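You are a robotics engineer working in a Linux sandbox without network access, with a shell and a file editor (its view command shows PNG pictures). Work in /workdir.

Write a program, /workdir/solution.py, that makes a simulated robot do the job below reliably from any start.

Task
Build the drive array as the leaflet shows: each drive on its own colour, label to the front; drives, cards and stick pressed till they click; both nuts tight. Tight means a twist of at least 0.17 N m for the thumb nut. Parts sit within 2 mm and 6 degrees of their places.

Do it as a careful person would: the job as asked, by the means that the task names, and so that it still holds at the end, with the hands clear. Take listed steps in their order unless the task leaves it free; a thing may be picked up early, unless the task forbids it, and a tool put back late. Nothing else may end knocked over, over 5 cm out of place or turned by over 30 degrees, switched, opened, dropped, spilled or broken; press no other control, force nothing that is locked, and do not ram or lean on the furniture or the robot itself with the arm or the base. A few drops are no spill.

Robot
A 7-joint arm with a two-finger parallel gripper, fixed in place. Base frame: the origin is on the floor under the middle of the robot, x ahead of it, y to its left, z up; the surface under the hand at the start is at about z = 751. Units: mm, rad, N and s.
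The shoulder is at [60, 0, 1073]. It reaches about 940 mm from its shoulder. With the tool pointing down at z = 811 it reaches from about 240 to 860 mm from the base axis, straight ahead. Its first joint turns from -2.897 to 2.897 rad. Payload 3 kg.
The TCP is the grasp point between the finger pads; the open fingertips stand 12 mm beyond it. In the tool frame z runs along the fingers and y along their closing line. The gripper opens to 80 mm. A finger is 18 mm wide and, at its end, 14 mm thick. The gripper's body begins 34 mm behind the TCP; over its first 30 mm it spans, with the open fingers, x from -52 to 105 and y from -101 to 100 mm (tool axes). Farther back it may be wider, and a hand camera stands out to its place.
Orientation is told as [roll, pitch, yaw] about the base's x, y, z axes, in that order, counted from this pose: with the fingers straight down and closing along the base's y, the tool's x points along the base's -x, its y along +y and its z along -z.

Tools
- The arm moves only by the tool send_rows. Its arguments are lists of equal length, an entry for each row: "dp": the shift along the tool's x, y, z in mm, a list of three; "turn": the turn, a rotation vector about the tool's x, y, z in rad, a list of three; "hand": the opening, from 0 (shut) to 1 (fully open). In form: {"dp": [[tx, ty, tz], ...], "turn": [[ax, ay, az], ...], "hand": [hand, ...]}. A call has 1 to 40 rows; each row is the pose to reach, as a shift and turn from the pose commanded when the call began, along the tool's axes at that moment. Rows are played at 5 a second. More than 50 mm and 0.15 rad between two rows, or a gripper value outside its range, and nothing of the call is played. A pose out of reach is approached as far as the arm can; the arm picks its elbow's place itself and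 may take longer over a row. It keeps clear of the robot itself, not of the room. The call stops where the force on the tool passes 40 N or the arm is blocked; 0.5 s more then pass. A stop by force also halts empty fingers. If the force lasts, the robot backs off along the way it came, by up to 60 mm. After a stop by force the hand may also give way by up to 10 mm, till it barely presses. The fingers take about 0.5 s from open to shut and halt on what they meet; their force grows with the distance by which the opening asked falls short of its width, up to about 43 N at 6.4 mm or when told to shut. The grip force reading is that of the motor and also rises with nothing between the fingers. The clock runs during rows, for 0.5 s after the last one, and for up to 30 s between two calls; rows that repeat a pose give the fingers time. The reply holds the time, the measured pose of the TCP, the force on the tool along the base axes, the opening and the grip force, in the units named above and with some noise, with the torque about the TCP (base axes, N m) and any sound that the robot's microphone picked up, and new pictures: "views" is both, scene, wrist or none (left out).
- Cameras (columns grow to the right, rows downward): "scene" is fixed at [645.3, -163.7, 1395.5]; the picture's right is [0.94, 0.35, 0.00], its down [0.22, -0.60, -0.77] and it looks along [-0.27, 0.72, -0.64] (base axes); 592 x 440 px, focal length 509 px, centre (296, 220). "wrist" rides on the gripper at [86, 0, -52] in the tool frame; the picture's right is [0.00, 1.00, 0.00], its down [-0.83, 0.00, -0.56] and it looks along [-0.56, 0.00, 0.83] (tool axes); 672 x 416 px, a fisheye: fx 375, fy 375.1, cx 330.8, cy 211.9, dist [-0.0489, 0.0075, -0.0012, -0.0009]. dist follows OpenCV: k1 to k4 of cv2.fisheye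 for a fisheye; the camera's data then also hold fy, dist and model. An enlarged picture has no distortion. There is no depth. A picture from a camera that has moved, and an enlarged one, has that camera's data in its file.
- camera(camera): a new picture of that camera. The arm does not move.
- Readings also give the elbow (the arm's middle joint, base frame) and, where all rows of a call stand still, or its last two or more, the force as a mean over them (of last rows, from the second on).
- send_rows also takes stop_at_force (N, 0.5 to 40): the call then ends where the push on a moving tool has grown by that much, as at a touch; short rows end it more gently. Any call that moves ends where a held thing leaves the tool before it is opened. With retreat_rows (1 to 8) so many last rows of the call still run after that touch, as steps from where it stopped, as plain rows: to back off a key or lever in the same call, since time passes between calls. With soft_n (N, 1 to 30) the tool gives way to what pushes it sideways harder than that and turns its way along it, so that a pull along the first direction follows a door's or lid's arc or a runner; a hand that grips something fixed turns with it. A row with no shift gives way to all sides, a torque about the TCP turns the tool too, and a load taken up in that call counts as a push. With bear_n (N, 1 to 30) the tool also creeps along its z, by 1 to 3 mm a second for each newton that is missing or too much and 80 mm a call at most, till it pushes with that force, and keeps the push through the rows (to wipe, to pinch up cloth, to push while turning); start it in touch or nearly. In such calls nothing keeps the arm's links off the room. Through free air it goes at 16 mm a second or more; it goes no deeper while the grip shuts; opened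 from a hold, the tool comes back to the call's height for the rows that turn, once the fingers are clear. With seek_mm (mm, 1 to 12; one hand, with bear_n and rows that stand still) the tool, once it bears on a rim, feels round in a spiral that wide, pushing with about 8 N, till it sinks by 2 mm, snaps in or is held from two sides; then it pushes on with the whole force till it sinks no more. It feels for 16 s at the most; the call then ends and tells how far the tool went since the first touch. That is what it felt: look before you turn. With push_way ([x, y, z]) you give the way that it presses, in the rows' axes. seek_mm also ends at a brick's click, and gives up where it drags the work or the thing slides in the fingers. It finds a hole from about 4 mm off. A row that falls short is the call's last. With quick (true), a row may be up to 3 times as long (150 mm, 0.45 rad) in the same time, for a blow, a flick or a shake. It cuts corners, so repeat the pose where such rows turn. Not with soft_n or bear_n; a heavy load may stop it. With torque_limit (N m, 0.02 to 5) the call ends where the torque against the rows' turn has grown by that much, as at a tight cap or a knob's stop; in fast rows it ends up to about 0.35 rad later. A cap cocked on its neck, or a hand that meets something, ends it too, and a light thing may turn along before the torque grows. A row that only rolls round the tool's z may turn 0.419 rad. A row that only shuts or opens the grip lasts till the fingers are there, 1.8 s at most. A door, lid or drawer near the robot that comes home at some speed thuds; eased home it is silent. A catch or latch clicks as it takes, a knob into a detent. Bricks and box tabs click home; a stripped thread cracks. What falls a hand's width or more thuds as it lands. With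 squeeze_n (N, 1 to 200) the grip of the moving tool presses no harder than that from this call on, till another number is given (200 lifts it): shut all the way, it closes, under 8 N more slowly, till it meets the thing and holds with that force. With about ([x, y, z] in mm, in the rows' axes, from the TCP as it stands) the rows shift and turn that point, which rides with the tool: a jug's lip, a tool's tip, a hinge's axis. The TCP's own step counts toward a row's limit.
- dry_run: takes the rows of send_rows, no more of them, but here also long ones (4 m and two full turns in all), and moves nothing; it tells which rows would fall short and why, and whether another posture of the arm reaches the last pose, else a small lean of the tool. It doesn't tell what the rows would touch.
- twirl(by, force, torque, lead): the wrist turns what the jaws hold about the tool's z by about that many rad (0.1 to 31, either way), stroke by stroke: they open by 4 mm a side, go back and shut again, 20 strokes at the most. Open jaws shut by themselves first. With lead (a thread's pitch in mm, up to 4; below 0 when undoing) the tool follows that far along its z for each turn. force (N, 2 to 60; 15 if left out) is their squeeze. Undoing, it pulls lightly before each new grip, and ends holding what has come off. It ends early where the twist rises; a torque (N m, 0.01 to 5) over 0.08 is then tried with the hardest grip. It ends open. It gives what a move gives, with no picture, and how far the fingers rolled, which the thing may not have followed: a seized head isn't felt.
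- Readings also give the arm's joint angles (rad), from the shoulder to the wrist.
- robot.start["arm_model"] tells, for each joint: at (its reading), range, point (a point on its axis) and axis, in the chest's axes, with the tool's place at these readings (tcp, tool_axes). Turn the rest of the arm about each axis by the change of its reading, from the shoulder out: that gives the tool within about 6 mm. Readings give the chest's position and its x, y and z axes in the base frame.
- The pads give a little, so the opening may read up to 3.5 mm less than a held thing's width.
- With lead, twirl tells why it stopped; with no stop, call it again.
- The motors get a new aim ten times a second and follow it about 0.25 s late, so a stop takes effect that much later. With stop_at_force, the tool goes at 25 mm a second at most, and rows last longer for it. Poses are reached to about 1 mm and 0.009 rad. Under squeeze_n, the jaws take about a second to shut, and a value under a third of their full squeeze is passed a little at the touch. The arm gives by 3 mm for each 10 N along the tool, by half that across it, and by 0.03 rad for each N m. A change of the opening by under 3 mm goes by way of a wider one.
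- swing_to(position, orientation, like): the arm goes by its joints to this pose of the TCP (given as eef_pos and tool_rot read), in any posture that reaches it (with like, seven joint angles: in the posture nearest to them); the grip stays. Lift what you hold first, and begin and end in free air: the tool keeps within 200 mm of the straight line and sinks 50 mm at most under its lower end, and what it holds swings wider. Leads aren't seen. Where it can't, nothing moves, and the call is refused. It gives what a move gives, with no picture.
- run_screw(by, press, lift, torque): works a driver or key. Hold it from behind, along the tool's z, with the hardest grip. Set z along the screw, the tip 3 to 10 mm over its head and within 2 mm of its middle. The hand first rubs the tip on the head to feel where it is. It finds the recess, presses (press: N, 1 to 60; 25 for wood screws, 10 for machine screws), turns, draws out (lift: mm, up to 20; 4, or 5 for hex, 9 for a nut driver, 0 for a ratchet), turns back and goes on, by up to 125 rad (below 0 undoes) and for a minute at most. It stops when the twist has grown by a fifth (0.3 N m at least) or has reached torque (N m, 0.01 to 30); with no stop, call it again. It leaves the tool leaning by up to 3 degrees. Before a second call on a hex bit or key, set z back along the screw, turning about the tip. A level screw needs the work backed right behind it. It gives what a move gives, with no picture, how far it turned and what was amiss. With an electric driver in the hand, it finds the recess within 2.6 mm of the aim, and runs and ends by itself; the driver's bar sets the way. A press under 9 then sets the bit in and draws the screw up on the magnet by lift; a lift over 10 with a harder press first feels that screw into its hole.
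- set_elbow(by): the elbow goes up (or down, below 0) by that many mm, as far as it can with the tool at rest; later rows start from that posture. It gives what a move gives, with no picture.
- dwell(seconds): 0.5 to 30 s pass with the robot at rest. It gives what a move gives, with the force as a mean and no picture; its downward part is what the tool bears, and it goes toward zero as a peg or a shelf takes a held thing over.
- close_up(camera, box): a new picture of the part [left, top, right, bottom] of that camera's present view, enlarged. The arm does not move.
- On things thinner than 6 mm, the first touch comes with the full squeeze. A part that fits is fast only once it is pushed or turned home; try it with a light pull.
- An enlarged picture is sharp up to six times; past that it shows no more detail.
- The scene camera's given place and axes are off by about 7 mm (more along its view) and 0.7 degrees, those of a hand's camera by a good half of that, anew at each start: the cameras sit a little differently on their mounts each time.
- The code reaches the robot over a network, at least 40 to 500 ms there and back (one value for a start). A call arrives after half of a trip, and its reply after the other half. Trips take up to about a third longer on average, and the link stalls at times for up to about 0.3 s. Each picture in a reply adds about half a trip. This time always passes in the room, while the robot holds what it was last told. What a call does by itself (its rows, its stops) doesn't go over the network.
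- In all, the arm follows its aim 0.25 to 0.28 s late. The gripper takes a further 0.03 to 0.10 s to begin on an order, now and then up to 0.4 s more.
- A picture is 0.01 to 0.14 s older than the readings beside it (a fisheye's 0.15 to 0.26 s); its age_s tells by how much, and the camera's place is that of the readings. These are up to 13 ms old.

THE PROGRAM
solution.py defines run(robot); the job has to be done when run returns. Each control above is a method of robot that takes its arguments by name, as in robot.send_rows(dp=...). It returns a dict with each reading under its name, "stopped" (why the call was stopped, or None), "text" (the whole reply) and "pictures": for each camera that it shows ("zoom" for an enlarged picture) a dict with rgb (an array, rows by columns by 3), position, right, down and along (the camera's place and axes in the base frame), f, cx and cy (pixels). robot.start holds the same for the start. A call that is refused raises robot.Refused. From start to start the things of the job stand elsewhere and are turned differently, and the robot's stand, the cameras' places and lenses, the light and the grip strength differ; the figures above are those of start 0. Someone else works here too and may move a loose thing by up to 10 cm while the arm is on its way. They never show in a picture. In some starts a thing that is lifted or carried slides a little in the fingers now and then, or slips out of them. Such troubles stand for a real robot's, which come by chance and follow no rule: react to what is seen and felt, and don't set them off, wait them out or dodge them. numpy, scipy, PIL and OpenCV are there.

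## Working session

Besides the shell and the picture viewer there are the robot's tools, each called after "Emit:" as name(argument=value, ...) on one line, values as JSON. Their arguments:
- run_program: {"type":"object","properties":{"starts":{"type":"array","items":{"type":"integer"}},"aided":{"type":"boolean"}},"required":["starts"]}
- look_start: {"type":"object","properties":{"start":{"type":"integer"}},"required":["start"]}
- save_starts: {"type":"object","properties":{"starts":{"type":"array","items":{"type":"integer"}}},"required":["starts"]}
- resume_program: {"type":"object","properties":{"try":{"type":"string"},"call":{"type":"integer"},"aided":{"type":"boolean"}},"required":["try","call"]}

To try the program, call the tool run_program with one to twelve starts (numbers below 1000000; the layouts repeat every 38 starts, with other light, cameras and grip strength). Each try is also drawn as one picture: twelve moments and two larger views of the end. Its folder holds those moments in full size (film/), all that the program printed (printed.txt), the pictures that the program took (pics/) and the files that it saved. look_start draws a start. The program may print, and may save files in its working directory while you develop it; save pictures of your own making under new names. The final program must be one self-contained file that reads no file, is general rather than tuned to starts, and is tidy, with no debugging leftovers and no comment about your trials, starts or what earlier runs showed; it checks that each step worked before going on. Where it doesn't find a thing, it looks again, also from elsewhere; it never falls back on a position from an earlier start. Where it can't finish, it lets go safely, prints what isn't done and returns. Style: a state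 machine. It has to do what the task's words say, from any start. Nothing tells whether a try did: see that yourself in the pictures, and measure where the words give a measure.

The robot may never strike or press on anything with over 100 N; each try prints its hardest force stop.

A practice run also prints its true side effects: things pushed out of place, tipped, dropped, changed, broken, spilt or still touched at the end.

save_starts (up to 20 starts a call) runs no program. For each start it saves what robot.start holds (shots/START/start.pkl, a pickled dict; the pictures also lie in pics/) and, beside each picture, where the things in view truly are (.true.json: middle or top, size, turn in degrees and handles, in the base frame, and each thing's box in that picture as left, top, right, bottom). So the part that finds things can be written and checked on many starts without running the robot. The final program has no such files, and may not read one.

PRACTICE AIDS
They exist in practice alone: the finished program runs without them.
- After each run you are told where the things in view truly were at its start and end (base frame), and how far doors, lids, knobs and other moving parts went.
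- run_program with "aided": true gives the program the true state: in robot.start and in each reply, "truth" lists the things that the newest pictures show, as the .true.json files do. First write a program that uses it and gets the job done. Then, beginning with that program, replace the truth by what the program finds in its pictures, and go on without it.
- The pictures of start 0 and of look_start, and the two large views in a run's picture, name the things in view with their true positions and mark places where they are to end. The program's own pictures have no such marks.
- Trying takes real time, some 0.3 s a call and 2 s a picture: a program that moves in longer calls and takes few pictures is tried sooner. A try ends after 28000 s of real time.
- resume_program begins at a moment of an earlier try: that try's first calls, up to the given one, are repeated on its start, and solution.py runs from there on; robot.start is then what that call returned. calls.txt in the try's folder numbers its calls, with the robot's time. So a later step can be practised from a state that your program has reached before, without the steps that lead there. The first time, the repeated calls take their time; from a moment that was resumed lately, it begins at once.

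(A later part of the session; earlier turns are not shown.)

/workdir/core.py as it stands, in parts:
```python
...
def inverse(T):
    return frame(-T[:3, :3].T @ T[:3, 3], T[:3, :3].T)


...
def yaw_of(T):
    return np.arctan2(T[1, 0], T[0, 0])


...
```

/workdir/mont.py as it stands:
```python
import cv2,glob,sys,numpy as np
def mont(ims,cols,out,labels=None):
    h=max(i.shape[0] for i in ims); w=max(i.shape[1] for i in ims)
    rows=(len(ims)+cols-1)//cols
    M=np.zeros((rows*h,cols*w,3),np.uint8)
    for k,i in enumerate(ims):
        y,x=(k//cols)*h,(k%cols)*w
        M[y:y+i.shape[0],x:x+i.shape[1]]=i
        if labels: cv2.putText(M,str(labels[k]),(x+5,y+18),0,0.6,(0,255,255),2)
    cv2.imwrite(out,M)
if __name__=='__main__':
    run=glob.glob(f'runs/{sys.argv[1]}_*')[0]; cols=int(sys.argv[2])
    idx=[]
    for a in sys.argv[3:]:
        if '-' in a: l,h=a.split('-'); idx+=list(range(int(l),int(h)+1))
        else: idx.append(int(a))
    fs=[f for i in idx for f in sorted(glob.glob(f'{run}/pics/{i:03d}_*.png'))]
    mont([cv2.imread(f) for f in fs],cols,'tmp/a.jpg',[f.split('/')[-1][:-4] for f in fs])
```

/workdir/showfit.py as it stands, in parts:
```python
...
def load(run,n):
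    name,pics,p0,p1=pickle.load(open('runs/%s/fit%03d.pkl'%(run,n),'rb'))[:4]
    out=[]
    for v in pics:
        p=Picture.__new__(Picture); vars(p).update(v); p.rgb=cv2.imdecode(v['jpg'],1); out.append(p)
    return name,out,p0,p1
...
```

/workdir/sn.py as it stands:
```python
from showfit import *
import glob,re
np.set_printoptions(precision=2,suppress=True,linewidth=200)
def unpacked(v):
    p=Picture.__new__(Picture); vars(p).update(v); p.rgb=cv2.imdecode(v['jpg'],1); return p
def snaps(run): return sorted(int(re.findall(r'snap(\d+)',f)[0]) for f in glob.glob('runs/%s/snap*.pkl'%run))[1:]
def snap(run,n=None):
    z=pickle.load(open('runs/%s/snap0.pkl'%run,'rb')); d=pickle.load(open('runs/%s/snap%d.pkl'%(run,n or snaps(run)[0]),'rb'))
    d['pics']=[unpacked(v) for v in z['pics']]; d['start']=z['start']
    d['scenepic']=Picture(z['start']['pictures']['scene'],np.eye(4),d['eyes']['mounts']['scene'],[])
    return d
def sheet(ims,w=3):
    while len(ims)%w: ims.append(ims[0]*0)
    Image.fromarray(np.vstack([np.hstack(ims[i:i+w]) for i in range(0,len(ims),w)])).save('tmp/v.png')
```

```bash
cd /workdir && cat src/55_parts.py src/60_sight.py
```

```text
# ----------------------------------------------------------------------------- parts and grips

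# A way to grip: across the part's x (axis 0) or y (axis 1), whose faces are `width` apart, `length`
# long and reach from `low` up to `top`; they lie `middle` off the part's origin.
Jaws = namedtuple('Jaws', 'axis width length low top cost middle', defaults=(0.0, 0.0))

# turns: how many turns about z leave it the same (0: any); lifted: how high its holder keeps it;
# entry: how far it slides into its seat; click: whether it is pressed home; weight: in N.
Kind = namedtuple('Kind', 'turns lifted entry click weight jaws')
KINDS = {
    'battery': Kind(2, 0, 8, False, 0.5, [Jaws(0, 17.8, 28, 10, 41.5), Jaws(1, 33.5, 12, 10, 41.5)]),
    'memory': Kind(2, 6, 5, True, 0.2, [Jaws(0, 4, 64, 10, 29), Jaws(1, 68, 1.4, 10, 30, 0.3)]),
    'card': Kind(1, 6, 8, True, 0.4, [Jaws(0, 1.6, 91.7, 46, 64)]),
    'filter': Kind(2, 6, 10, False, 0.2, [Jaws(0, 6, 59.7, 20, 60, 0.2), Jaws(1, 59.7, 6, 20, 60)]),
    'stick': Kind(2, 6, 11, True, 0.2, [Jaws(1, 8, 13, 16, 47), Jaws(0, 18, 3, 16, 47, 0.1)]),
    'fan': Kind(2, 0, 10, False, 0.8, [Jaws(1, 59.7, 24.8, 20, 60), Jaws(0, 24.8, 59.7, 20, 60, 0.2)]),
    'comb': Kind(1, 0, 134, False, 0.6, [Jaws(0, 20, 96, 20, 60, middle=2.3)]),
    'sleeve': Kind(0, 0, 74, False, 0.5, [Jaws(0, 15, 1, 10, 57)]),
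    'drive': Kind(1, 6, 54, True, 1.2, [Jaws(0, 69.8, 9.2, 80, 110), Jaws(1, 9.6, 69.8, 80, 110, 0.2)]),
    'plate': Kind(2, 0, 17, False, 1.5, [Jaws(0, 14, 58, 4, 19.5)]),
    'nut': Kind(0, 0, 13, False, 0.4, [Jaws(0, 24, 1, 10, 20)]),
}

PAD, PAD_POINTS = np.array([0.0, 0.0, 3.0]), np.array([(x, 0, z) for x in range(-8, 9, 2) for z in range(-5, 12, 2)])
LEANS = np.radians([0, 7, -7, 14, -14, 21, -21, 28, -28, 36, -36, 45, -45, 55, -55, 65, -65])

# hold: the tool's pose in the part's frame
Grip = namedtuple('Grip', 'hold width cost')


@functools.lru_cache(None)
def grips_of(kind):
    """All firm grips on a kind of part; the cost grows with lean, leverage and a small hold."""
    model, grips = MODELS[kind], []
    for jaws in KINDS[kind].jaws:
        across = np.eye(3)[jaws.axis]
        along = np.cross(UP, across)
        reach = jaws.length / 2 - 4
        offsets = spaced(0, reach, 11) if reach > 2 else [0, 3, 6.5] if kind == 'drive' else [0]
        sides = (1, -1) if KINDS[kind].turns == 1 else (1,)
        for side, offset, lean, depth in itertools.product(sides, np.unique([offsets, np.negative(offsets)]),
                                                           LEANS, (8, 4.5, 1)):
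            y, z = side * across, rot(across * lean) @ -UP
            R = np.c_[np.cross(y, z), y, z]
            hold = frame(across * jaws.middle + along * offset + UP * (jaws.top - depth) - R @ PAD, R)
            pad = apply(hold, PAD_POINTS)
            on = (np.abs(pad @ along) < jaws.length / 2 + 0.6) & (pad[:, 2] > jaws.low) & (pad[:, 2] < jaws.top)
            share = on.mean() * 18 / min(max(jaws.length, 2), 18)
            hand = np.vstack([BODY_SKIN[BODY_SKIN[:, 2] > -70], FINGER_SKIN[::3] + [0, jaws.width / 2 + 3, 0],
                              FINGER_SKIN[::3] * [1, -1, 1] - [0, jaws.width / 2 + 3, 0]])
            if share > 0.3 and min(s.gap(apply(hold, hand)).min() for s in model.solids) > 1:
                leverage = abs(offset) / (30 if KINDS[kind].click else 80)
                cost = jaws.cost + 0.8 * abs(lean) + lean ** 2 + leverage + 2 * max(0.9 - share, 0) ** 2
                grips.append(Grip(hold, jaws.width, cost))
    return grips


class Thing:
    """A part, with its step in the leaflet and the seats (in the chassis' frame) that it may take."""

    def __init__(self, step, name, kind, colours, seats):
        self.step, self.name, self.kind, self.colours, self.seats = step, name, kind, colours, seats
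        self.model = MODELS[kind]
        self.turns, self.lifted, self.entry, self.click, self.weight, _ = KINDS[kind]
        self.pose = self.seat = self.holder = None
        self.done = False

    @property
    def twins(self):
        """The turns about its z after which it is the same."""
        count = self.turns or 18
        return np.array([flat(yaw=2 * np.pi * k / count) for k in range(count)])

    def holder_at(self, pose):
        """(model, pose) of the plate and the slot that it stands in."""
        x, y = 2 * self.model.solids[0].half[:2]
        solids = [Solid(x + 50, y + 40, -self.lifted, 0), Solid(x + 6, y + 6, 0, 10)]
        return Model(solids), flat(*pose[:3, 3], yaw_of(pose))


def leaflet_parts():
    """The parts in the leaflet's order."""
    def posts(z):
        return [flat(-POST_X, 0, z), flat(POST_X, 0, z, np.pi)]

    def drives(step, *colours):
        return [Thing(step, f'{c} drive', 'drive', [None, c], [flat(0, BAYS[c], 20)]) for c in colours]

    def pair(step, name, kind, colour, z):
        return [Thing(step, f'{n} {name}', kind, [colour], posts(BOARD + z)) for n in ('first', 'second')]

    return [Thing(2, 'purple battery', 'battery', ['purple'], [flat(-107.3, -37.6, BOARD)]),
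            Thing(2, 'memory card', 'memory', ['teal'], [flat(-108, 24, BOARD)]),
            Thing(3, 'red controller card', 'card', ['crimson'], [flat(-72, 0, BOARD)]),
            Thing(4, 'dust filter', 'filter', ['white'], [flat(110.4, 14.5, BOARD)]),
            Thing(4, 'orange stick', 'stick', ['orange'], [flat(95, -48, BOARD)]),
            Thing(5, 'fan', 'fan', ['black'], [flat(79.5, 14.5, BOARD)]),
            *pair(6, 'comb', 'comb', 'white', 0), *pair(7, 'sleeve', 'sleeve', 'steel', 60),
            *drives(8, 'green', 'blue'), *drives(9, 'yellow', 'red'),
            Thing(10, 'top plate', 'plate', ['steel', 'black'], [flat(0, 0, BOARD + 117)]),
            *pair(11, 'thumb nut', 'nut', 'brass', 121)]


# start, end: the part's poses; openings: of the fingers there; seated: whether the end is its seat
Plan = namedtuple('Plan', 'cost grip start end openings seated')

# For each grip: the least cost of taking or leaving the part, and the pose and the opening for it.
Choice = namedtuple('Choice', 'cost pose opening')


class Planner:
    """Chooses a grip that the hand has room for where a part is and where it goes."""
    TAKE, LEAVE = (14, 9, 5.5), (8, 5.5, 3.5)

    def __init__(self, room, obstacles, part):
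        self.room, self.part = room, part
        self.relief = Relief(room.mat, obstacles)
        self.grips = grips_of(part.kind)
        self.holds = np.array([grip.hold for grip in self.grips])
        self.widths = np.array([grip.width for grip in self.grips])
        self.costs = np.array([grip.cost for grip in self.grips])

    def reach_costs(self, tools, rise):
        """The cost of tool poses, and of the ways straight up from them, to the arm and at the walls."""
        lifted = np.stack([tools] * 3)
        lifted[..., 2, 3] += np.array([0, rise / 2, rise])[:, None]
        posture, gap = self.room.margin(lifted, hand_corners(self.widths.max() + 10))
        q = posture.joints
        cost = (3 * np.maximum(1.1 - q[..., 2], 0) + np.maximum(np.abs(q[..., 3]) - 0.6, 0)
                + 2 * np.maximum(0.45 - q[..., 4], 0) + 3 * np.maximum(0.1 - posture.slack, 0)
                + np.maximum(1 - gap / 25, 0))
        return np.where((posture.slack > 0) & (gap > 3), cost, np.inf).max(0), posture.balls[0]

    def choose(self, poses, spares, usable=True):
        """The Choice among equal poses of the part, for the grips that are usable."""
        count = len(self.grips)
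        best = Choice(np.full(count, np.inf), np.zeros((count, 4, 4)), np.zeros(count))
        for pose in poses:
            k = np.flatnonzero(usable & (best.cost > 0.05))
            cost, balls = self.reach_costs(pose @ self.holds[k], self.room.table + self.room.ABOVE_ALL - pose[2, 3])
            k, cost, balls = (v[cost < best.cost[k]] for v in (k, cost, balls))
            tools = pose @ self.holds[k]
            gap = self.relief.body_gap(tools, balls)
            k, tools, cost = (v[gap > 2.5] for v in (k, tools, cost + np.maximum(1 - gap / 10, 0)))
            for spare, surcharge in zip(spares, (0, 0.15, 0.5)):
                opening = np.minimum(self.widths[k] + spare, 80)
                gap = self.relief.finger_gap(tools, opening)
                total = np.where(gap > 0.9, cost + surcharge + 1.5 * np.maximum(1 - gap / 4, 0), np.inf)
                better = total < best.cost[k]
                best.cost[k[better]], best.pose[k[better]], best.opening[k[better]] = total[better], pose, opening[better]
        return best

    def join(self, take, leave, seated):
        total = self.costs + take.cost + leave.cost
        k = total.argmin()
        return Plan(total[k], self.grips[k], take.pose[k], leave.pose[k], (take.opening[k], leave.opening[k]), seated)

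    def cheapest(self, choice, count=40):
        total = self.costs + choice.cost
        return total <= min(np.sort(total)[:count][-1], 99)

    def free_spots(self):
        """Poses on the mat, in easy reach, with the most room round them."""
        points = apply(self.room.mat, lattice(range(-320, 241, 20), range(-120, 141, 20), 0))
        around = np.vstack([circle(d, 1) for d in (1, 60, 120, 170)])
        room = np.minimum(self.relief.gaps(np.eye(4), points[:, None] + around), 30)
        awkward = np.abs(np.linalg.norm((points - self.room.chain.shoulder)[:, :2], axis=1) - 500)
        score = room.mean(1) - np.maximum(awkward - 60, 0) / 15 - 100 * (room[:, :32].min(1) < 28)
        spots = []
        while len(spots) < 3 and score.max() > -50:
            spots.append(flat(*points[score.argmax()]))
            score[np.linalg.norm(points - spots[-1][:3, 3], axis=1) < 90] = -100
        return spots

    def plan(self, pose, seats, detour=1.5):
        """The cheapest Plan: to a seat, or to a free spot from where another grip takes it there."""
        part = self.part
        upright = np.array([part.kind != 'nut' or lean_of(hold) < 0.01 for hold in self.holds])
        take = self.choose(pose @ part.twins, self.TAKE)
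        leave = self.choose(seats, self.LEAVE, upright)
        best = self.join(take, leave, True)
        bound = (self.costs + take.cost).min() + (self.costs + leave.cost).min() + self.costs.min() + detour
        if best.cost > bound and part.kind not in ('card', 'memory'):
            first, second = self.cheapest(take), self.cheapest(leave)
            for spot in self.free_spots():
                for yaw in np.arange(0, 2 * np.pi / part.turns, np.pi / 6) if part.turns else [0]:
                    poses = spot @ flat(yaw=yaw) @ part.twins
                    there = self.join(take, self.choose(poses, self.TAKE, first), False)
                    if there.cost < best.cost:
                        cost = there.cost + self.join(self.choose(poses, self.TAKE, second), leave, True).cost + detour
                        if cost < best.cost:
                            best = there._replace(cost=cost)
        return best

# ----------------------------------------------------------------------------- what is where

class Trouble(Exception):
    """A step has not worked; args: why, and the state from which to try again."""


def levelled(pose, z):
    return flat(*pose[:2, 3], z, yaw_of(pose))


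def padded(model, pose, margin):
    corners = apply(pose, model.corners)
    return corners + margin * unit(corners - corners.mean(0))


class Scene:
    """Where the mat, the chassis and the parts are, and the looks that tell it."""

    def __init__(self, arm):
        self.arm, self.eyes, self.parts = arm, Eyes(arm), leaflet_parts()
        self.room = self.chassis = None
        self.pictures, self.surveys = [], 0

    def others(self, part=None):
        """(model, pose) of the chassis and of all parts in sight but this one."""
        return [(MODELS['chassis'], self.chassis)] + [(p.model, p.pose) for p in self.parts
                                                      if p is not part and p.pose is not None]

    def obstacles(self, part=None):
        return self.others(part) + [p.holder for p in self.parts if p.holder]

    def travel(self, goal, outline=HAND_CORNERS):
        """Straight up, across above everything, and straight down."""
        arm, room = self.arm, self.room
        top, over = room.aloft(arm.aim, outline), room.aloft(goal, outline)
        if not ((distance(arm.aim, top) < 4 or arm.feel(top, 8, 15))
                and all(arm.swing(stop) for stop in room.route(top, over, outline))
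                and (distance(over, goal) < 0.5 or arm.feel(goal, 5, 15))):
            raise Trouble(f'the arm was stopped on its way ({arm.stopped})', 'recover')

    def look_from(self, target, distances, cost):
        """Goes to the viewpoint for which cost(tools, joints, lines of sight) is least."""
        tools, joints = self.room.viewpoints(target, distances)
        if not len(tools):
            tools, joints = self.room.viewpoints(target, range(200, 600, 40), 10)
        now = self.arm.chain.solve(self.arm.aim).joints
        effort = 0.08 * np.abs(joints - now).max(1) + 0.15 * np.abs(joints[:, 3]) + (tools[:, 2, 3] - TABLE) / 1000
        self.travel(tools[np.argmin(cost(tools, joints, tools[:, :3, :3] @ CAMERA_AXES[2]) + effort)])

    def orient(self, pictures):
        """Finds the chassis and the mat roughly, in a picture of each camera."""
        views = [Overview([p], flat(450, 0, TABLE), (900, 1500), 5) for p in pictures.values()]
        score, self.chassis = max((view.find(chassis_template())[0] for view in views), key=lambda found: found[0])
        for camera, picture in pictures.items():
            balance(picture, apply(self.chassis, ring(rounded(310, 190, 0), 10)[0]))
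            self.eyes.casts[camera] = picture.cast
        view = Overview(list(pictures.values()), flat(*self.chassis[:3, 3]), (1300, 1300), 10)
        mat = view.find(mat_template())[0][1]
        self.room = Room(self.arm.chain, mat @ flat(yaw=np.pi * (mat[:2, 1] @ mat[:2, 3] > 0)))
        return score > 0.11

    def seek_chassis(self, picture, pose, size):
        """Fits the chassis in a picture, within a patch of that size round the pose."""
        model = MODELS['chassis']
        if size:
            pose = Overview([picture], pose, (size, size), 3).find(chassis_template())[0][1]
        return fit([picture], model, pose, free_basis(model), [14, 14, 8, 10], [4, 4, 4, 4, 2, 2], UP * 20)

    def calibrate_hand_camera(self):
        """Looks at the chassis from all round, to learn its place and how the camera sits."""
        pictures, fits = [], []
        for k, roll in enumerate(np.linspace(1.6, -3.1, 8)):
            self.look_from(apply(self.chassis, UP * 20), (230, 270, 310, 350), lambda tools, joints, sights: (
                np.abs(joints[:, 5] - roll) + 2 * np.abs(np.arccos(-tools[:, 2, 2]) - 0.6 * (k % 2))))
            pictures.append(self.eyes.picture('wrist', apply(self.chassis, rounded(260, 140, 20))))
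            fits.append(self.seek_chassis(pictures[-1], self.chassis, 0 if k else 420))
            if fits[-1].quality < 0.4:
                return False
            self.chassis = levelled(fits[-1].pose, TABLE)
        for _ in range(3):
            self.eyes.mounts['wrist'], self.chassis, misfit = calibrate(
                pictures, MODELS['chassis'], levelled(self.chassis, self.chassis[2, 3]), fits,
                [4, 4, 4, 10, 10, 10, 20, 20, 20, 20, 0.15, 0.15])
            if misfit < 0.22:
                break
            fits = [self.seek_chassis(picture, self.chassis, 0) for picture in pictures]
        return misfit < 0.35

    def calibrate_scene_camera(self):
        """Learns how the scene camera sits, if the arm leaves it the view of the chassis."""
        corners = padded(MODELS['chassis'], self.chassis, 10)
        if not self.eyes.mounts['scene'].any() and self.eyes.lens('scene', self.arm.pose).unhidden(corners).all():
            picture = self.eyes.picture('scene', corners)
            found = self.seek_chassis(picture, self.chassis, 360)
            if found.quality > 0.4:
                self.eyes.mounts['scene'] = calibrate([picture], MODELS['chassis'], self.chassis, [found],
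                                                      [6, 6, 6, 10, 10, 10] + [0.02] * 6)[0]

    def survey(self):
        """Takes wide pictures all over the mat, each time from other places."""
        mat, side = self.room.mat, (-1) ** self.surveys
        self.pictures = []
        for x, y in ((-300, 0), (-160, 90), (-100, -90), (50, 90), (150, -90), (290, 90), (330, -90)):
            self.look_from(apply(mat, (x + 25 * (self.surveys % 3), side * y, 0)), (320, 360), lambda tools, _, sights: (
                np.arccos(np.clip(-sights[:, 2], -1, 1)) + 0.5 * np.abs(tools[:, :3, 1] @ mat[:3, 1])))
            self.pictures.append(self.wide_picture())
            self.calibrate_scene_camera()
        if not self.surveys:
            rough = Overview(self.pictures, mat, (940, 520), 4).find(mat_template())[0][1]
            rough = rough @ flat(yaw=np.pi * (rough[:3, 0] @ mat[:3, 0] < 0))
            model = Model([Solid(*MAT, -1, 0)], loop(rounded(*MAT, 0)), step=15)
            self.room.mat = fit(self.pictures, model, levelled(rough, self.chassis[2, 3]),
                                free_basis(model)[:3], [5, 5, 3], [3, 3, 3]).pose
        self.surveys += 1

    def wide_picture(self):
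        picture = self.eyes.picture('wrist')
        balance(picture, apply(self.room.mat, lattice(range(-380, 381, 20), range(-170, 171, 20), 0)))
        self.eyes.casts['wrist'] = picture.cast
        return picture

    def fit_standing(self, part, pictures, pose, reach):
        """Fits a part that stands on the table or in its holder."""
        lean = 1.5 if part.lifted else 0.4
        limits = [reach, reach, min(reach, 3)] if part.turns else [reach, reach]
        return fit(pictures, part.model, pose, free_basis(part.model), limits, [2, 2, 2, 0.3, lean, lean],
                   others=self.others(part), floor=11 if part.lifted else 1)

    def detect(self, parts, pictures, place, size):
        """Looks for the parts in a patch of the table, the most distinct ones first."""
        view = Overview(pictures, place, size, 1.6)
        points = apply(place, view.grid)
        x, y, _ = np.moveaxis(apply(inverse(self.room.mat), points), -1, 0)
        on_table = (np.abs(x) < MAT[0] / 2 + 25) & (np.abs(y) < MAT[1] / 2 + 30)
        for part in sorted(parts, key=lambda p: p.colours[0] in ('white', 'black', 'steel')):
            allowed = on_table.copy()
            for model, pose in self.others(part):
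                for solid in model.solids[:2]:
                    level = points + UP * (apply(pose, solid.middle)[2] - place[2, 3])
                    allowed &= solid.gap(apply(inverse(pose), level)) > 5
            period = 2 * np.pi if part.kind == 'comb' else np.pi if part.turns else 1e-3
            template = part_template(part.model, part.colours, flat(z=part.lifted), period)
            best = 0.085
            for score, pose in view.find(template, 4, allowed=allowed):
                found = self.fit_standing(part, pictures, raised(pose, part.lifted), 3)
                if found.quality > 0.45 and score * found.quality > best:
                    best, part.pose = score * found.quality, found.pose
            if part.pose is not None:
                self.settle_facing(part, pictures)
                part.holder = part.holder_at(part.pose) if part.lifted else None

    def settle_facing(self, part, pictures):
        """Turns a card or drive round if its heat sink or label is on the other side."""
        if part.kind == 'card':
            points, colour = lattice((-7, -5), range(-12, 13, 4), 40), 'crimson'
        elif part.kind == 'drive':
            points, colour = lattice(range(-24, 25, 6), (-5.5,), 92), part.colours[1]
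        else:
            return
        hue, sides = unit(shade(PALETTE[colour])[:2]), []
        poses = part.pose, part.pose @ flat(yaw=np.pi)
        for pose in poses:
            world, seen = apply(pose, points), [np.full(5, 0.25)]
            board = Model(part.model.solids[:1])
            for picture in pictures:
                pixels = picture.project(world)
                clear = picture.inside(pixels) & picture.unhidden(world, self.others(part) + [(board, pose)])
                if clear.any():
                    seen.append((shade(sample(picture.rgb, pixels[clear])) - picture.cast)[:, :2] @ hue)
            sides.append(np.median(np.concatenate(seen)))
        part.facing = sides
        part.pose = poses[np.argmin(sides) if part.kind == 'card' else np.argmax(sides)]

    def close_picture(self, part, pose, margin=8, camera='wrist'):
        return self.eyes.picture(camera, padded(part.model, pose, margin))

    def side_look(self, part, tool):
        """A close picture of a part from beside the plane in which the hand will see it."""
        top = apply(part.pose, UP * 0.8 * part.model.height)
        probes, others = top + lattice((-6, 6), (-6, 6), 0), self.others(part)
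        grasp = self.arm.chain.solve(tool).joints

        def cost(tools, joints, sights):
            cost = 3 * np.abs(np.abs(sights @ tool[:3, 1]) - 0.55) + 0.15 * np.abs(joints - grasp).max(1)
            best = np.argsort(cost)[:25]
            cost += 2
            cost[best] -= [2 * self.eyes.lens('wrist', T).unhidden(probes, others).mean() for T in tools[best]]
            return cost

        self.look_from(top, (190, 230, 270, 310), cost)
        return self.close_picture(part, part.pose, 15)

    def refit_chassis(self, pictures, about, load=()):
        """Corrects the chassis' place, most exactly about a point on it."""
        model = MODELS['chassis']
        found = fit(pictures, model, self.chassis, free_basis(model)[:3], [3, 3, 2], [1, 1, 0.5], about,
                    self.others()[1:] + list(load))
        if found.quality > 0.6:
            self.chassis = found.pose
            for part in self.parts:
                if part.done:
                    part.pose = self.chassis @ part.seat
        return found
```

```bash
cd /workdir && cat src/70_job.py; cat t19.py t12.py
```

```text
# ----------------------------------------------------------------------------- the job

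class Job:
    """The state machine: each state is a method that returns the next one's name."""

    def __init__(self, robot):
        self.robot, self.arm = robot, Arm(robot)
        self.scene = Scene(self.arm)
        self.part = self.plan = self.held = self.goal = None
        self.state = 'orient'

    def step(self):
        try:
            self.state = getattr(self, self.state)()
        except Trouble as trouble:
            log('TROUBLE', self.part and self.part.name, trouble)
            print('trouble', self.part and self.part.name, trouble.args[0][:60])
            self.state = trouble.args[1]
            if self.part is None:
                self.state = 'end'
                return
            self.part.troubles = getattr(self.part, 'troubles', 0) + 1
            if self.state in ('end', 'recover') or self.part.troubles > 1:
                self.state = 'skip'

    def skip(self):
        arm = self.arm
        self.part.skipped = True
        if self.held is not None and arm.opening > 0.3 and self.plan is not None:
            self.scene.travel(raised(self.origin, 30), self.outline())
            arm.feel(raised(self.origin, -2), 5)
            self.part.pose = self.plan.start
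        self.held = None
        arm.set_grip(self.plan.openings[0] if self.plan and np.isfinite(self.plan.cost) else 80)
        arm.feel(self.scene.room.aloft(arm.aim), 8, 15)
        arm.grip = 80.0
        return 'choose'

    def search(self):
        scene = self.scene
        self.held = None
        self.arm.feel(self.scene.room.aloft(self.arm.aim), 8, 15)
        self.arm.set_grip(80)
        scene.survey()
        self.part.pose = None
        for part in scene.parts:
            if not part.done and part.pose is not None and scene.fit_standing(part, scene.pictures, part.pose, 2).quality < 0.4:
                part.pose = None
        missing = [p for p in scene.parts if p.pose is None]
        scene.detect(missing, scene.pictures, scene.room.mat, MAT + 120)
        log('SEARCH', [(p.name, p.pose is not None and brief(p.pose)) for p in missing])
        return 'locate'

    def orient(self):
        eyes = self.scene.eyes
        pictures = {camera: eyes.wrap(camera, data, self.arm.pose) for camera, data in eyes.first.items()}
        if not self.scene.orient(pictures) or not self.scene.calibrate_hand_camera():
            raise Trouble('the chassis was not found', 'orient')
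        return 'survey'

    def survey(self):
        scene = self.scene
        for _ in range(3):
            missing = [p for p in scene.parts if p.pose is None]
            if missing:
                scene.survey()
                scene.detect(missing, scene.pictures, scene.room.mat, MAT + 120)
        return 'choose'

    def choose(self):
        self.part = next((p for p in self.scene.parts if not p.done and not hasattr(p, 'skipped')), None)
        return 'locate' if self.part else 'end'

    def free_seats(self, part):
        taken = [p.seat for p in self.scene.parts if p.done and p.kind == part.kind]
        return [self.scene.chassis @ seat @ twin for seat in part.seats
                if all(distance(seat, T) > 5 for T in taken) for twin in part.twins]

    def make_plan(self):
        part, scene = self.part, self.scene
        self.plan = Planner(scene.room, scene.obstacles(part), part).plan(part.pose, self.free_seats(part))
        if np.isinf(self.plan.cost):
            raise Trouble('the hand has no room for it', 'end')

    def free_height(self, tool, opening, least):
        """How far above that pose the hand has room all round, and at least that far."""
        relief = Relief(self.scene.room.mat, self.scene.obstacles(self.part))
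        heights = least + np.arange(0, 160, 5.0)
        tools = np.array([raised(tool, h) for h in heights])
        gaps = np.minimum(relief.finger_gap(tools, opening), relief.gaps(tools, BODY_SKIN).min(-1))
        return heights[np.argmax(np.r_[gaps[:-1] > 6, True])]

    def locate(self):
        part, scene, arm = self.part, self.scene, self.arm
        if part.pose is None:
            raise Trouble('not found', 'survey')
        self.make_plan()
        pictures = [scene.side_look(part, self.plan.start @ self.plan.grip.hold)]
        found = scene.fit_standing(part, pictures, part.pose, 5)
        if found.quality < 0.45:
            raise Trouble('it is not where it was', 'search')
        part.pose = found.pose
        scene.settle_facing(part, scene.pictures + pictures)
        self.make_plan()
        plan = self.plan
        tool = plan.start @ plan.grip.hold
        self.above = apply(plan.start, part.model.corners)[:, 2].max() - apply(tool, HAND_CORNERS)[:, 2].min()
        scene.travel(raised(tool, self.free_height(tool, 80, self.above + 25)))
        pictures.append(scene.close_picture(part, part.pose))
        found = scene.fit_standing(part, pictures, plan.start, 2)
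        if scene.fit_standing(part, pictures[1:], found.pose, 1).quality < 0.4:
            raise Trouble('it is not where it was', 'search')
        part.pose = found.pose
        return 'pick'

    def pick(self):
        part, arm, grip = self.part, self.arm, self.plan.grip
        across = unit((part.pose @ grip.hold)[:3, 1] * [1, 1, 0])
        lean = across * (across @ np.cross(UP, part.pose[:3, 2])) * bool(part.lifted)
        tool = frame(R=rot(lean) @ rot(UP * yaw_of(part.pose))) @ grip.hold
        tool = shifted(tool, apply(part.pose @ grip.hold, PAD) - apply(tool, PAD))
        arm.set_grip(self.plan.openings[0])
        arm.rest(8)
        tare = arm.force
        if not arm.lower(tool, PAD, (self.above + 14, self.above + 6, 8, 0)):
            raise Trouble(f'the fingers met something ({arm.stopped})', 'locate')
        error = inverse(arm.pose) @ tool
        arm.set_grip(0)
        if not max(grip.width - 4.5, 0.4) < arm.opening < grip.width + 1.5:
            raise Trouble(f'the fingers closed to {arm.opening} mm', 'locate')
        self.held = frame(error[:3, 3] * [1, 0, 1], rot(rotvec(error[:3, :3]) * [0, 1, 0])) @ inverse(grip.hold)
        part.pose, self.origin = None, arm.aim
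        if not arm.feel(raised(arm.aim, 22), 5):
            raise Trouble(f'it did not come free ({arm.stopped})', 'locate')
        arm.rest(8)
        self.load = (tare - arm.force)[2]
        return 'carry'

    def outline(self):
        return np.vstack([hand_corners(self.arm.opening), apply(self.held, self.part.model.corners)])

    def measure_held(self):
        """Fits the part in the fingers, between which it may have slid."""
        part, scene = self.part, self.scene
        pose = self.arm.pose @ self.held
        pictures = [scene.close_picture(part, pose, 12, camera) for camera in ('wrist', 'scene')]
        tool = pictures[0].carrier
        (x, y, z), none = self.held[:3, :3], np.zeros(3)
        turn = 1 / part.model.radius
        basis = np.array([np.r_[x, none], np.r_[z, none], np.r_[none, y * turn],
                          np.r_[y, none], np.r_[none, x * turn], np.r_[none, z * turn]])
        found = fit(pictures, part.model, tool @ self.held, basis, [4, 4, 4], [1, 1, 1, 0.4, 0.3, 0.3],
                    apply(inverse(self.held), PAD), scene.others(part))
        return found, inverse(tool) @ found.pose

    def carry(self):
        part, scene, arm, plan = self.part, self.scene, self.arm, self.plan
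        self.goal = plan.end
        part.seat = inverse(scene.chassis) @ plan.end if plan.seated else None
        tool = plan.end @ inverse(self.held)
        entry = part.entry if plan.seated else 0
        scene.travel(raised(tool, self.free_height(tool, arm.opening, entry + 22)), self.outline())
        return 'align' if plan.seated else 'park'

    def park(self):
        part, arm = self.part, self.arm
        tool, foot = self.goal @ inverse(self.held), self.held[:3, 3]
        if arm.lower(tool, foot, (14, 6)):
            arm.feel(raised(arm.aim, -12), 3, 1)
        part.pose, part.lifted = levelled(arm.pose @ self.held, self.goal[2, 3]), 0
        self.let_go()
        return 'locate'

    def align(self):
        part, scene, arm = self.part, self.scene, self.arm
        found, held = self.measure_held()
        if found.quality < 0.25 or arm.opening < 0.3:
            raise Trouble('it is not in the fingers', 'search')
        pictures = [scene.eyes.picture('wrist', apply(scene.chassis, rounded(250, 132, 20)))]
        if scene.refit_chassis(pictures, part.seat[:3, 3], [(part.model, found.pose)]).quality < 0.6:
            raise Trouble('the chassis is not where it was', 'search')
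        self.goal = scene.chassis @ part.seat
        return 'insert'

    def height_left(self):
        """How far the held part is above its goal."""
        return (self.arm.pose @ self.held)[2, 3] - self.goal[2, 3]

    def sink(self, level, force, step):
        return self.arm.feel(raised(self.arm.aim, level - self.height_left()), force, step)

    def insert(self):
        part, arm = self.part, self.arm
        tool, foot = self.goal @ inverse(self.held), self.held[:3, 3]
        arm.heard = ''
        arm.lower(tool, foot, part.entry + np.array([14, 8, 3]))
        if part.kind == 'nut':
            self.sink(0, 6, 1)
            if self.height_left() > 8.5:
                arm.seek()
            if self.height_left() > 8.5:
                raise Trouble('it does not go onto the post', 'end')
            return 'tighten'
        if not self.sink(part.entry - 8, 16, 1) and self.height_left() > part.entry - 3:
            arm.seek()
        while self.height_left() > 12:
            arm.rest(3)
            arm.aim = shifted(arm.aim, np.round(0.12 * arm.force * [1, 1, 0]))
            if not self.sink(max(self.height_left() - 20, 8), 16, 3):
                break
        if self.height_left() > 0.5:
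            self.sink(-7, 16, 1)
        if part.click and not arm.heard:
            self.sink(-12, 30, 1)
        if self.height_left() > 1.5:
            raise Trouble('it does not go in', 'end')
        return 'release'

    def let_go(self):
        arm = self.arm
        arm.set_grip(self.plan.openings[1])
        self.held = None
        if not arm.feel(raised(arm.aim, self.free_height(arm.aim, arm.grip, 35)), 5, 8):
            raise Trouble(f'the hand caught on something ({arm.stopped})', 'check')
        arm.grip = 80.0

    def release(self):
        self.part.done, self.part.pose = True, self.goal
        self.let_go()
        return 'check'

    def check(self):
        part, scene, arm = self.part, self.scene, self.arm
        arm.feel(scene.room.aloft(arm.aim), 8, 15)
        pictures = [scene.close_picture(part, part.pose, 8, camera) for camera in ('wrist', 'scene')]
        basis = free_basis(part.model)[[3, 0, 1, 2, 4, 5]]
        found = fit(pictures, part.model, part.pose, basis, [8], [4, 0.4, 0.4, 0.4, 0.6, 0.6],
                    others=scene.others(part), floor=min(part.entry, 12))
        return 'choose'

    def tighten(self):
        arm = self.arm
        arm.note(self.robot.twirl(by=2, force=25, torque=0.25, lead=1.0))
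        arm.grip = min(arm.opening, 80.0)
        return 'release'


def run(robot):
    job = Job(robot)
    while job.state != 'end':
        job.step()
from sn import *
def leaflet(W=420,H=297):
    up=np.array([0,-0.5,0.866]); c=[np.array([x,0,0])+h*up for x,h in ((-W/2,0),(W/2,0),(W/2,H),(-W/2,H))]
    return Model([Solid(W,1,-2,-1)],loop(np.array(c),np.array([0,.866,.5])),step=12)
if __name__=='__main__':
    ims=[]
    for run in sys.argv[1:]:
        d=snap(run); m=leaflet(); P=d['pics']+[d['scenepic']]; T=d['mat']@flat(-60,-260)
        f=fit(P,m,T,free_basis(m)[:3],[50,30,28],[30,20,20],pivot=np.zeros(3)); R=inverse(d['mat'])@f.pose
        print(run,round(f.quality,2),R[:3,3],np.degrees(yaw_of(R)),[len(e.points) for e in f.edges])
        for p in (P[2],P[-1]):
            o=overlay(p,m,[T,f.pose],660); ims.append(o[:490])
    sheet(ims[:4],2)
from t10 import *
import sys
mats=pickle.load(open('tmp/mats.pkl','rb'))
KEY={'battery':'battery','memory':'memory','card':'controller','filter':'filter','stick':'stick','fan':'fan','comb':'comb','sleeve':'sleeve','plate':'plate','nut':'nut'}
def layout(s):
    T=truth_all(s); parts=leaflet_parts(); used=[]
    for p in parts:
        key=KEY.get(p.kind) or p.colours[1]+' array'
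        c=[t for t in T if key in t['name'] and not any(t is u for u in used)]
        if not c: print('  missing',p.name); continue
        t=c[0]; used.append(t)
        p.pose=flat(*t['centre'][:2],752+p.lifted,np.radians(t['yaw']))@{'comb':flat(2.3,0,0,np.pi),'card':flat(4)}.get(p.kind,np.eye(4))
    t=[t for t in T if 'chassis' in t['name']][0]
    return flat(*t['centre'][:2],752,np.radians(t['yaw'])),[p for p in parts if p.pose is not None]
def obstacles(C,parts,p): return [(MODELS['chassis'],C)]+[(q.model,q.pose) for q in parts if q is not p]+[q.holder for q in parts if q.holder]
def seats_of(C,parts,p): return np.array([C@x@t for x in p.seats if not any(q.done and q.kind==p.kind and distance(q.pose,C@x)<1 for q in parts) for t in p.twins])
def setup(s):
    C,parts=layout(s); room=Room(Chain(pickle.load(open(f'shots/{s}/start.pkl','rb'))),mats[s])
    for p in parts:
        if p.lifted: p.holder=p.holder_at(p.pose)
    return C,parts,room
def tell(p,r):
    h=r.grip.hold; return '%s %.1f w%d l%d o%d z%d'%(p.kind[:4],r.cost,r.grip.width,round(np.degrees(lean_of(h))),np.linalg.norm(apply(h,PAD)[:2]),p.model.height-apply(h,PAD)[2])
if __name__=='__main__':
  for s in map(int,sys.argv[1:]):
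    C,parts,room=setup(s); out=[]; t0=time.time()
    for p in parts:
        pl=Planner(room,obstacles(C,parts,p),p); seats=seats_of(C,parts,p)
        r=pl.plan(p.pose,seats); txt=''
        if np.isfinite(r.cost) and not r.seated:
            txt='VIA '+tell(p,r)+' > '; r=pl.plan(r.end,seats,9)
        if not np.isfinite(r.cost):
            out.append(p.kind.upper()+(' NONE-pick' if np.isinf(pl.choose(p.pose@p.twins,pl.TAKE).cost.min()) else '')+(' NONE-place' if np.isinf(pl.choose(seats,pl.LEAVE).cost.min()) else '')+' r=%d'%np.linalg.norm(p.pose[:2,3]-[60,0])); p.pose=seats[0]
        else:
            if txt or r.cost>2.5 or len(sys.argv)<4: out.append(txt+tell(p,r))
            p.pose=r.end
        p.done=True
    print(s,'%.0fs'%(time.time()-t0),' | '.join(out),flush=True)
```

View /workdir/start0/pics/000_scene.png

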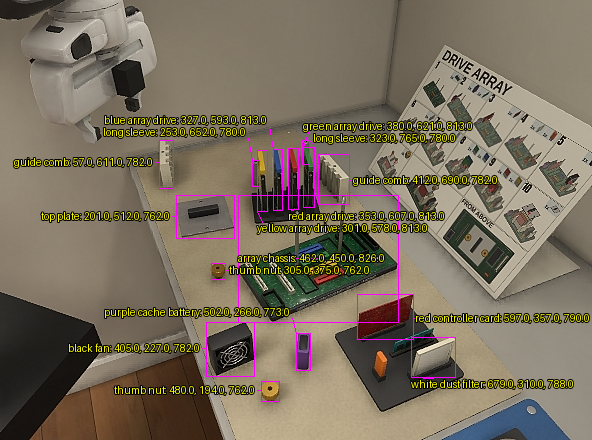

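```bash
cd /workdir && ls; ls runs | tail -30; cat sn.py t10.py t15.py | head -120
```

```text
ba.py
build.sh
core.py
dev.py
dev.sh
devlib.py
devtail.py
geo.py
held.py
lg.sh
lib0.py
mont.py
moved.py
pics
plot.py
probe1.py
runs
seg.sh
shots
showfit.py
sn.py
solution.py
src
start0
t1.py
t10.py
t11.py
t12.py
t13.py
t14.py
t15.py
t16.py
t17.py
t18.py
t19.py
t2.py
t3.py
t4.py
t5.py
t6.py
t7.py
t8.py
t9.py
tail.py
tail_survey.py
tmp
010_start14
010_start2
011_start0
012_start9
013_start9
014_start9
015_start9
016_start9
017_start9
018_start9
019_start9
020_start9
021_start9
022_start9
023_start9
024_start9
025_start16
025_start19
025_start21
025_start5
026_start21
026_start9
027_start16
027_start19
027_start21
027_start24
027_start28
027_start34
027_start35
027_start5
from showfit import *
import glob,re
np.set_printoptions(precision=2,suppress=True,linewidth=200)
def unpacked(v):
    p=Picture.__new__(Picture); vars(p).update(v); p.rgb=cv2.imdecode(v['jpg'],1); return p
def snaps(run): return sorted(int(re.findall(r'snap(\d+)',f)[0]) for f in glob.glob('runs/%s/snap*.pkl'%run))[1:]
def snap(run,n=None):
    z=pickle.load(open('runs/%s/snap0.pkl'%run,'rb')); d=pickle.load(open('runs/%s/snap%d.pkl'%(run,n or snaps(run)[0]),'rb'))
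    d['pics']=[unpacked(v) for v in z['pics']]; d['start']=z['start']
    d['scenepic']=Picture(z['start']['pictures']['scene'],np.eye(4),d['eyes']['mounts']['scene'],[])
    return d
def sheet(ims,w=3):
    while len(ims)%w: ims.append(ims[0]*0)
    Image.fromarray(np.vstack([np.hstack(ims[i:i+w]) for i in range(0,len(ims),w)])).save('tmp/v.png')
from dev import *
import sys,time
K={'battery':('battery',['purple'],'battery',np.pi),'memory':('memory',['teal'],'memory',np.pi),'card':('card',['crimson'],'controller',np.pi),'filter':('filter',['white'],'filter',np.pi),'stick':('stick',['orange'],'stick',np.pi),
'fan':('fan',['black'],'fan',np.pi),'comb':('comb',['white'],'comb',2*np.pi),'sleeve':('sleeve',['steel'],'sleeve',1e-3),'plate':('plate',['steel','black'],'plate',np.pi),'nut':('nut',['brass'],'nut',1e-3)}
for c in BAYS: K[c]=('drive',[None,c],c+' array',np.pi)
def truth_all(s):
    T=truth_of(s); card=[t for t in T if 'filter' in t['name']]
    if card:
        F=flat(*card[0]['centre'],np.radians(card[0]['yaw']))
        for n,o in (('memory',(-44,0,0)),('stick',(-22,-71,0))):
            if not any(n in t['name'] for t in T): T.append(dict(name=n,centre=apply(F,o),yaw=card[0]['yaw']))
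    return T
if __name__=='__main__':
  for d in sys.argv[1:]:
    s=int(d.split('start')[1]); L=load_survey(d); P=L['survey']; T=truth_all(s); t0=time.time()
    for p in P: balance(p,apply(L['mat'],lattice(range(-380,381,20),range(-170,171,20),0)))
    M=Overview(P,L['mat'],(940,520),4).find(mat_template(),1)[0]
    print(s,'mat',round(M[0],2),M[1][:2,3]-L['mat'][:2,3],np.degrees(yaw_of(M[1])),P[0].cast,round(time.time()-t0,1))
    O=Overview(P,M[1],(900,520),1.6); out=[]
    ok=(MODELS['chassis'].solids[0].gap(apply(inverse(L['chassis'])@M[1],O.grid+UP))>3)&(O.grid[...,0]>-425)&(O.grid[...,1]>-235)&(O.grid[...,1]<215)
    for n,(kind,col,key,per) in K.items():
        t0=time.time(); tr=[t for t in T if key in t['name']]
        F=O.find(part_template(MODELS[kind],col,flat(z=6 if kind in('card','memory','filter','stick','drive') else 0),period=per),4 if kind in('comb','sleeve','nut') else 3,apart=22,allowed=ok)
        m=MODELS[kind]; z=6 if kind in('card','memory','filter','stick','drive') else 0
        Q=[max(fit(P,m,raised(pose,z)@flat(yaw=a),free_basis(m),[3,3,2] if per>1 else [3,3],[2,2,2,.3,.6,.6],floor=12 if z else 1).quality for a in ((0,np.pi) if kind=='card' else (0,))) for sc,pose in F]
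        out.append(n+' '+' '.join('%d/%d%s'%(sc*100,q*100,'*' if tr and min(np.linalg.norm(pose[:2,3]-t['centre'][:2]) for t in tr)<8 else '') for (sc,pose),q in zip(F,Q)))
    print('  '+' | '.join(out))
from t12 import *
from PIL import Image
def top(s,S=0.42):
    C,parts,room=setup(s); B=inverse(room.mat); im=np.full((int(800*S),int(1060*S),3),255,np.uint8)
    px=lambda p:np.int32(np.c_[(510-p[:,0])*S,(p[:,1]+280)*S])
    cv2.fillConvexPoly(im,px(rounded(820,400,0)),(235,225,200))
    cv2.line(im,*map(tuple,px(np.array([[434,-280],[434,500]]))),(0,0,0),2); cv2.line(im,*map(tuple,px(np.array([[230,-228],[-280,-228]]))),(0,0,0),1)
    for m,T,col in [(MODELS['chassis'],C,(0,100,0))]+[(p.model,p.pose,(255,0,0) if p.kind=='comb' else (0,0,255) if p.kind in('nut','sleeve') else (60,60,60)) for p in parts]:
        for so in m.solids: cv2.polylines(im,[cv2.convexHull(px(apply(B@T,so.vertices())))],True,col,1)
    sh=px(apply(B,[room.chain.shoulder]))[0]; cv2.circle(im,tuple(sh),5,(0,0,0),-1)
    for r in (250,500,750): cv2.circle(im,tuple(sh),int(r*S),(170,170,170),1)
    cv2.putText(im,str(s),(5,im.shape[0]-8),0,.7,(0,0,0),2); return im
L=list(map(int,sys.argv[1:])); ims=[top(s) for s in L]
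Image.fromarray(np.vstack([np.hstack(ims[i:i+3]) for i in range(0,len(ims),3)])).save('tmp/v.png')
```

```bash
cd /workdir && cat dev.py showfit.py | head -70; ls shots/0 shots/0/pics; python3 -c "
import pickle,numpy as np
m=pickle.load(open('tmp/mats.pkl','rb')); print(type(m),len(m)); print(m[0].round(1)); print(m[9].round(2))
from sn import *
print(snap('024_start9')['mat'].round(2))
for s in (5,16,19,21,24,28,34,35):
    R=inverse(m[s])@snap('027_start%d'%s)['mat']; print(s,R[:3,3],np.degrees(yaw_of(R)))
"
```

```text
import pickle,numpy as np,cv2,json,glob
from core import *
from mont import mont
np.set_printoptions(precision=2,suppress=True,linewidth=200)
def draw(pic,f,model=None,zoom=1.0):
    im=cv2.resize(pic.rgb[...,::-1],None,fx=zoom,fy=zoom,interpolation=cv2.INTER_CUBIC)
    for e in f.edges:
        if e.picture is not pic: continue
        u=(pic.project(apply(f.pose,e.points))+.5)*zoom-.5; r=e.misfit(f.pose)
        for p,n,t,m in zip(u,e.normal,e.trust,r):
            c=(0,255,0) if t>.3 and abs(m)<.36 else (0,0,255) if t>.3 else (255,0,255)
            d=n[::-1]*[1,-1]*2.5*zoom
            cv2.line(im,tuple(np.int32((p-d)*16)),tuple(np.int32((p+d)*16)),c,1,cv2.LINE_AA,4)
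    return im
def load006():
    x=np.load('tmp/cal006.npy'); L=pickle.load(open('runs/006_start5/log.pkl','rb'))
    return [Picture(l['pic'],frame(l['p']+[.19,-.74,.33],l['R']),l['opening'],x[:6]) for l in L]
def revive(d):
    p=Picture.__new__(Picture); p.__dict__.update(d); return p
def load_survey(folder):
    L=pickle.load(open(folder+'/log.pkl','rb'))
    for k in ('cal','survey'): L[k]=[revive(d) for d in L[k]]
    return L
def truth_of(start):
    T={}
    for cam in ('scene','wrist'):
        for t in json.load(open(f'shots/{start%38}/pics/000_{cam}.true.json'))['things']: T[t['name'],tuple(t['centre'])]=t
    return list(T.values())
import sys,pickle
from core import *
from PIL import Image
def load(run,n):
    name,pics,p0,p1=pickle.load(open('runs/%s/fit%03d.pkl'%(run,n),'rb'))[:4]
    out=[]
    for v in pics:
        p=Picture.__new__(Picture); vars(p).update(v); p.rgb=cv2.imdecode(v['jpg'],1); out.append(p)
    return name,out,p0,p1
def overlay(p,model,poses,size=448):
    im=np.uint8(255*(p.rgb/255.)**0.7).copy()
    for pose,col in zip(poses,[(0,255,255),(255,0,255),(255,255,0)]):
        pts,sp=model.seen_edges(apply(inverse(pose),p.eye))
        ok=p.unhidden(apply(pose,pts))
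        for a,b in zip(p.project(apply(pose,pts-sp*.25))[ok],p.project(apply(pose,pts+sp*.25))[ok]):
            if np.abs(a).max()<5000 and np.abs(b).max()<5000: cv2.line(im,tuple(np.int32(a*16)),tuple(np.int32(b*16)),col,1,cv2.LINE_AA,4)
    s=size/max(im.shape[:2]); im=cv2.resize(im,None,fx=s,fy=s,interpolation=cv2.INTER_AREA)
    o=np.zeros((size,size,3),np.uint8); o[:im.shape[0],:im.shape[1]]=im; return o
if __name__=='__main__':
    ims=[]; args=sys.argv[2:]; size=448
    if args[-1].startswith('s'): size=int(args.pop()[1:])
    for a in args:
        name,pics,p0,p1=load(sys.argv[1],int(a))
        for p in pics: ims.append(overlay(p,MODELS[name],[p0,p1],size))
    w=min(len(ims),max(1,1350//size))
    while len(ims)%w: ims.append(ims[0]*0)
    Image.fromarray(np.vstack([np.hstack(ims[i:i+w]) for i in range(0,len(ims),w)])).save('tmp/v.png')
shots/0:
pics
start.pkl

shots/0/pics:
000_scene.json
000_scene.png
000_scene.true.json
000_wrist.json
000_wrist.png
000_wrist.true.json
<class 'dict'> 38
[[-7.00e-01 -7.00e-01  0.00e+00  3.75e+02]
 [ 7.00e-01 -7.00e-01  0.00e+00  4.65e+02]
 [ 0.00e+00  0.00e+00  1.00e+00  7.52e+02]
 [ 0.00e+00  0.00e+00  0.00e+00  1.00e+00]]
[[-7.10e-01 -7.10e-01  0.00e+00  3.20e+02]
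 [ 7.10e-01 -7.10e-01  0.00e+00  4.10e+02]
 [ 0.00e+00  0.00e+00  1.00e+00  7.52e+02]
 [ 0.00e+00  0.00e+00  0.00e+00  1.00e+00]]
[[ -0.7   -0.72   0.   311.84]
 [  0.72  -0.7    0.   398.44]
 [  0.     0.     1.   751.94]
 [  0.     0.     0.     1.  ]]
5 [ -7.97 -11.16   0.36] 0.032722659588877864
16 [-9.34 -2.57  0.05] 0.020372390493048623
19 [ 7.33 -2.93  0.52] -2.0708962888724955
21 [-20.13   3.84   0.05] -0.1368725583882109
24 [  5.5  -11.12   0.09] 0.025821973523836833
28 [ 0.85  4.26 -0.25] -0.12400201719169134
34 [-0.67  0.52  0.  ] 0.020880435528530958
35 [ 8.36 -2.29  0.16] -0.019969805562963634
```

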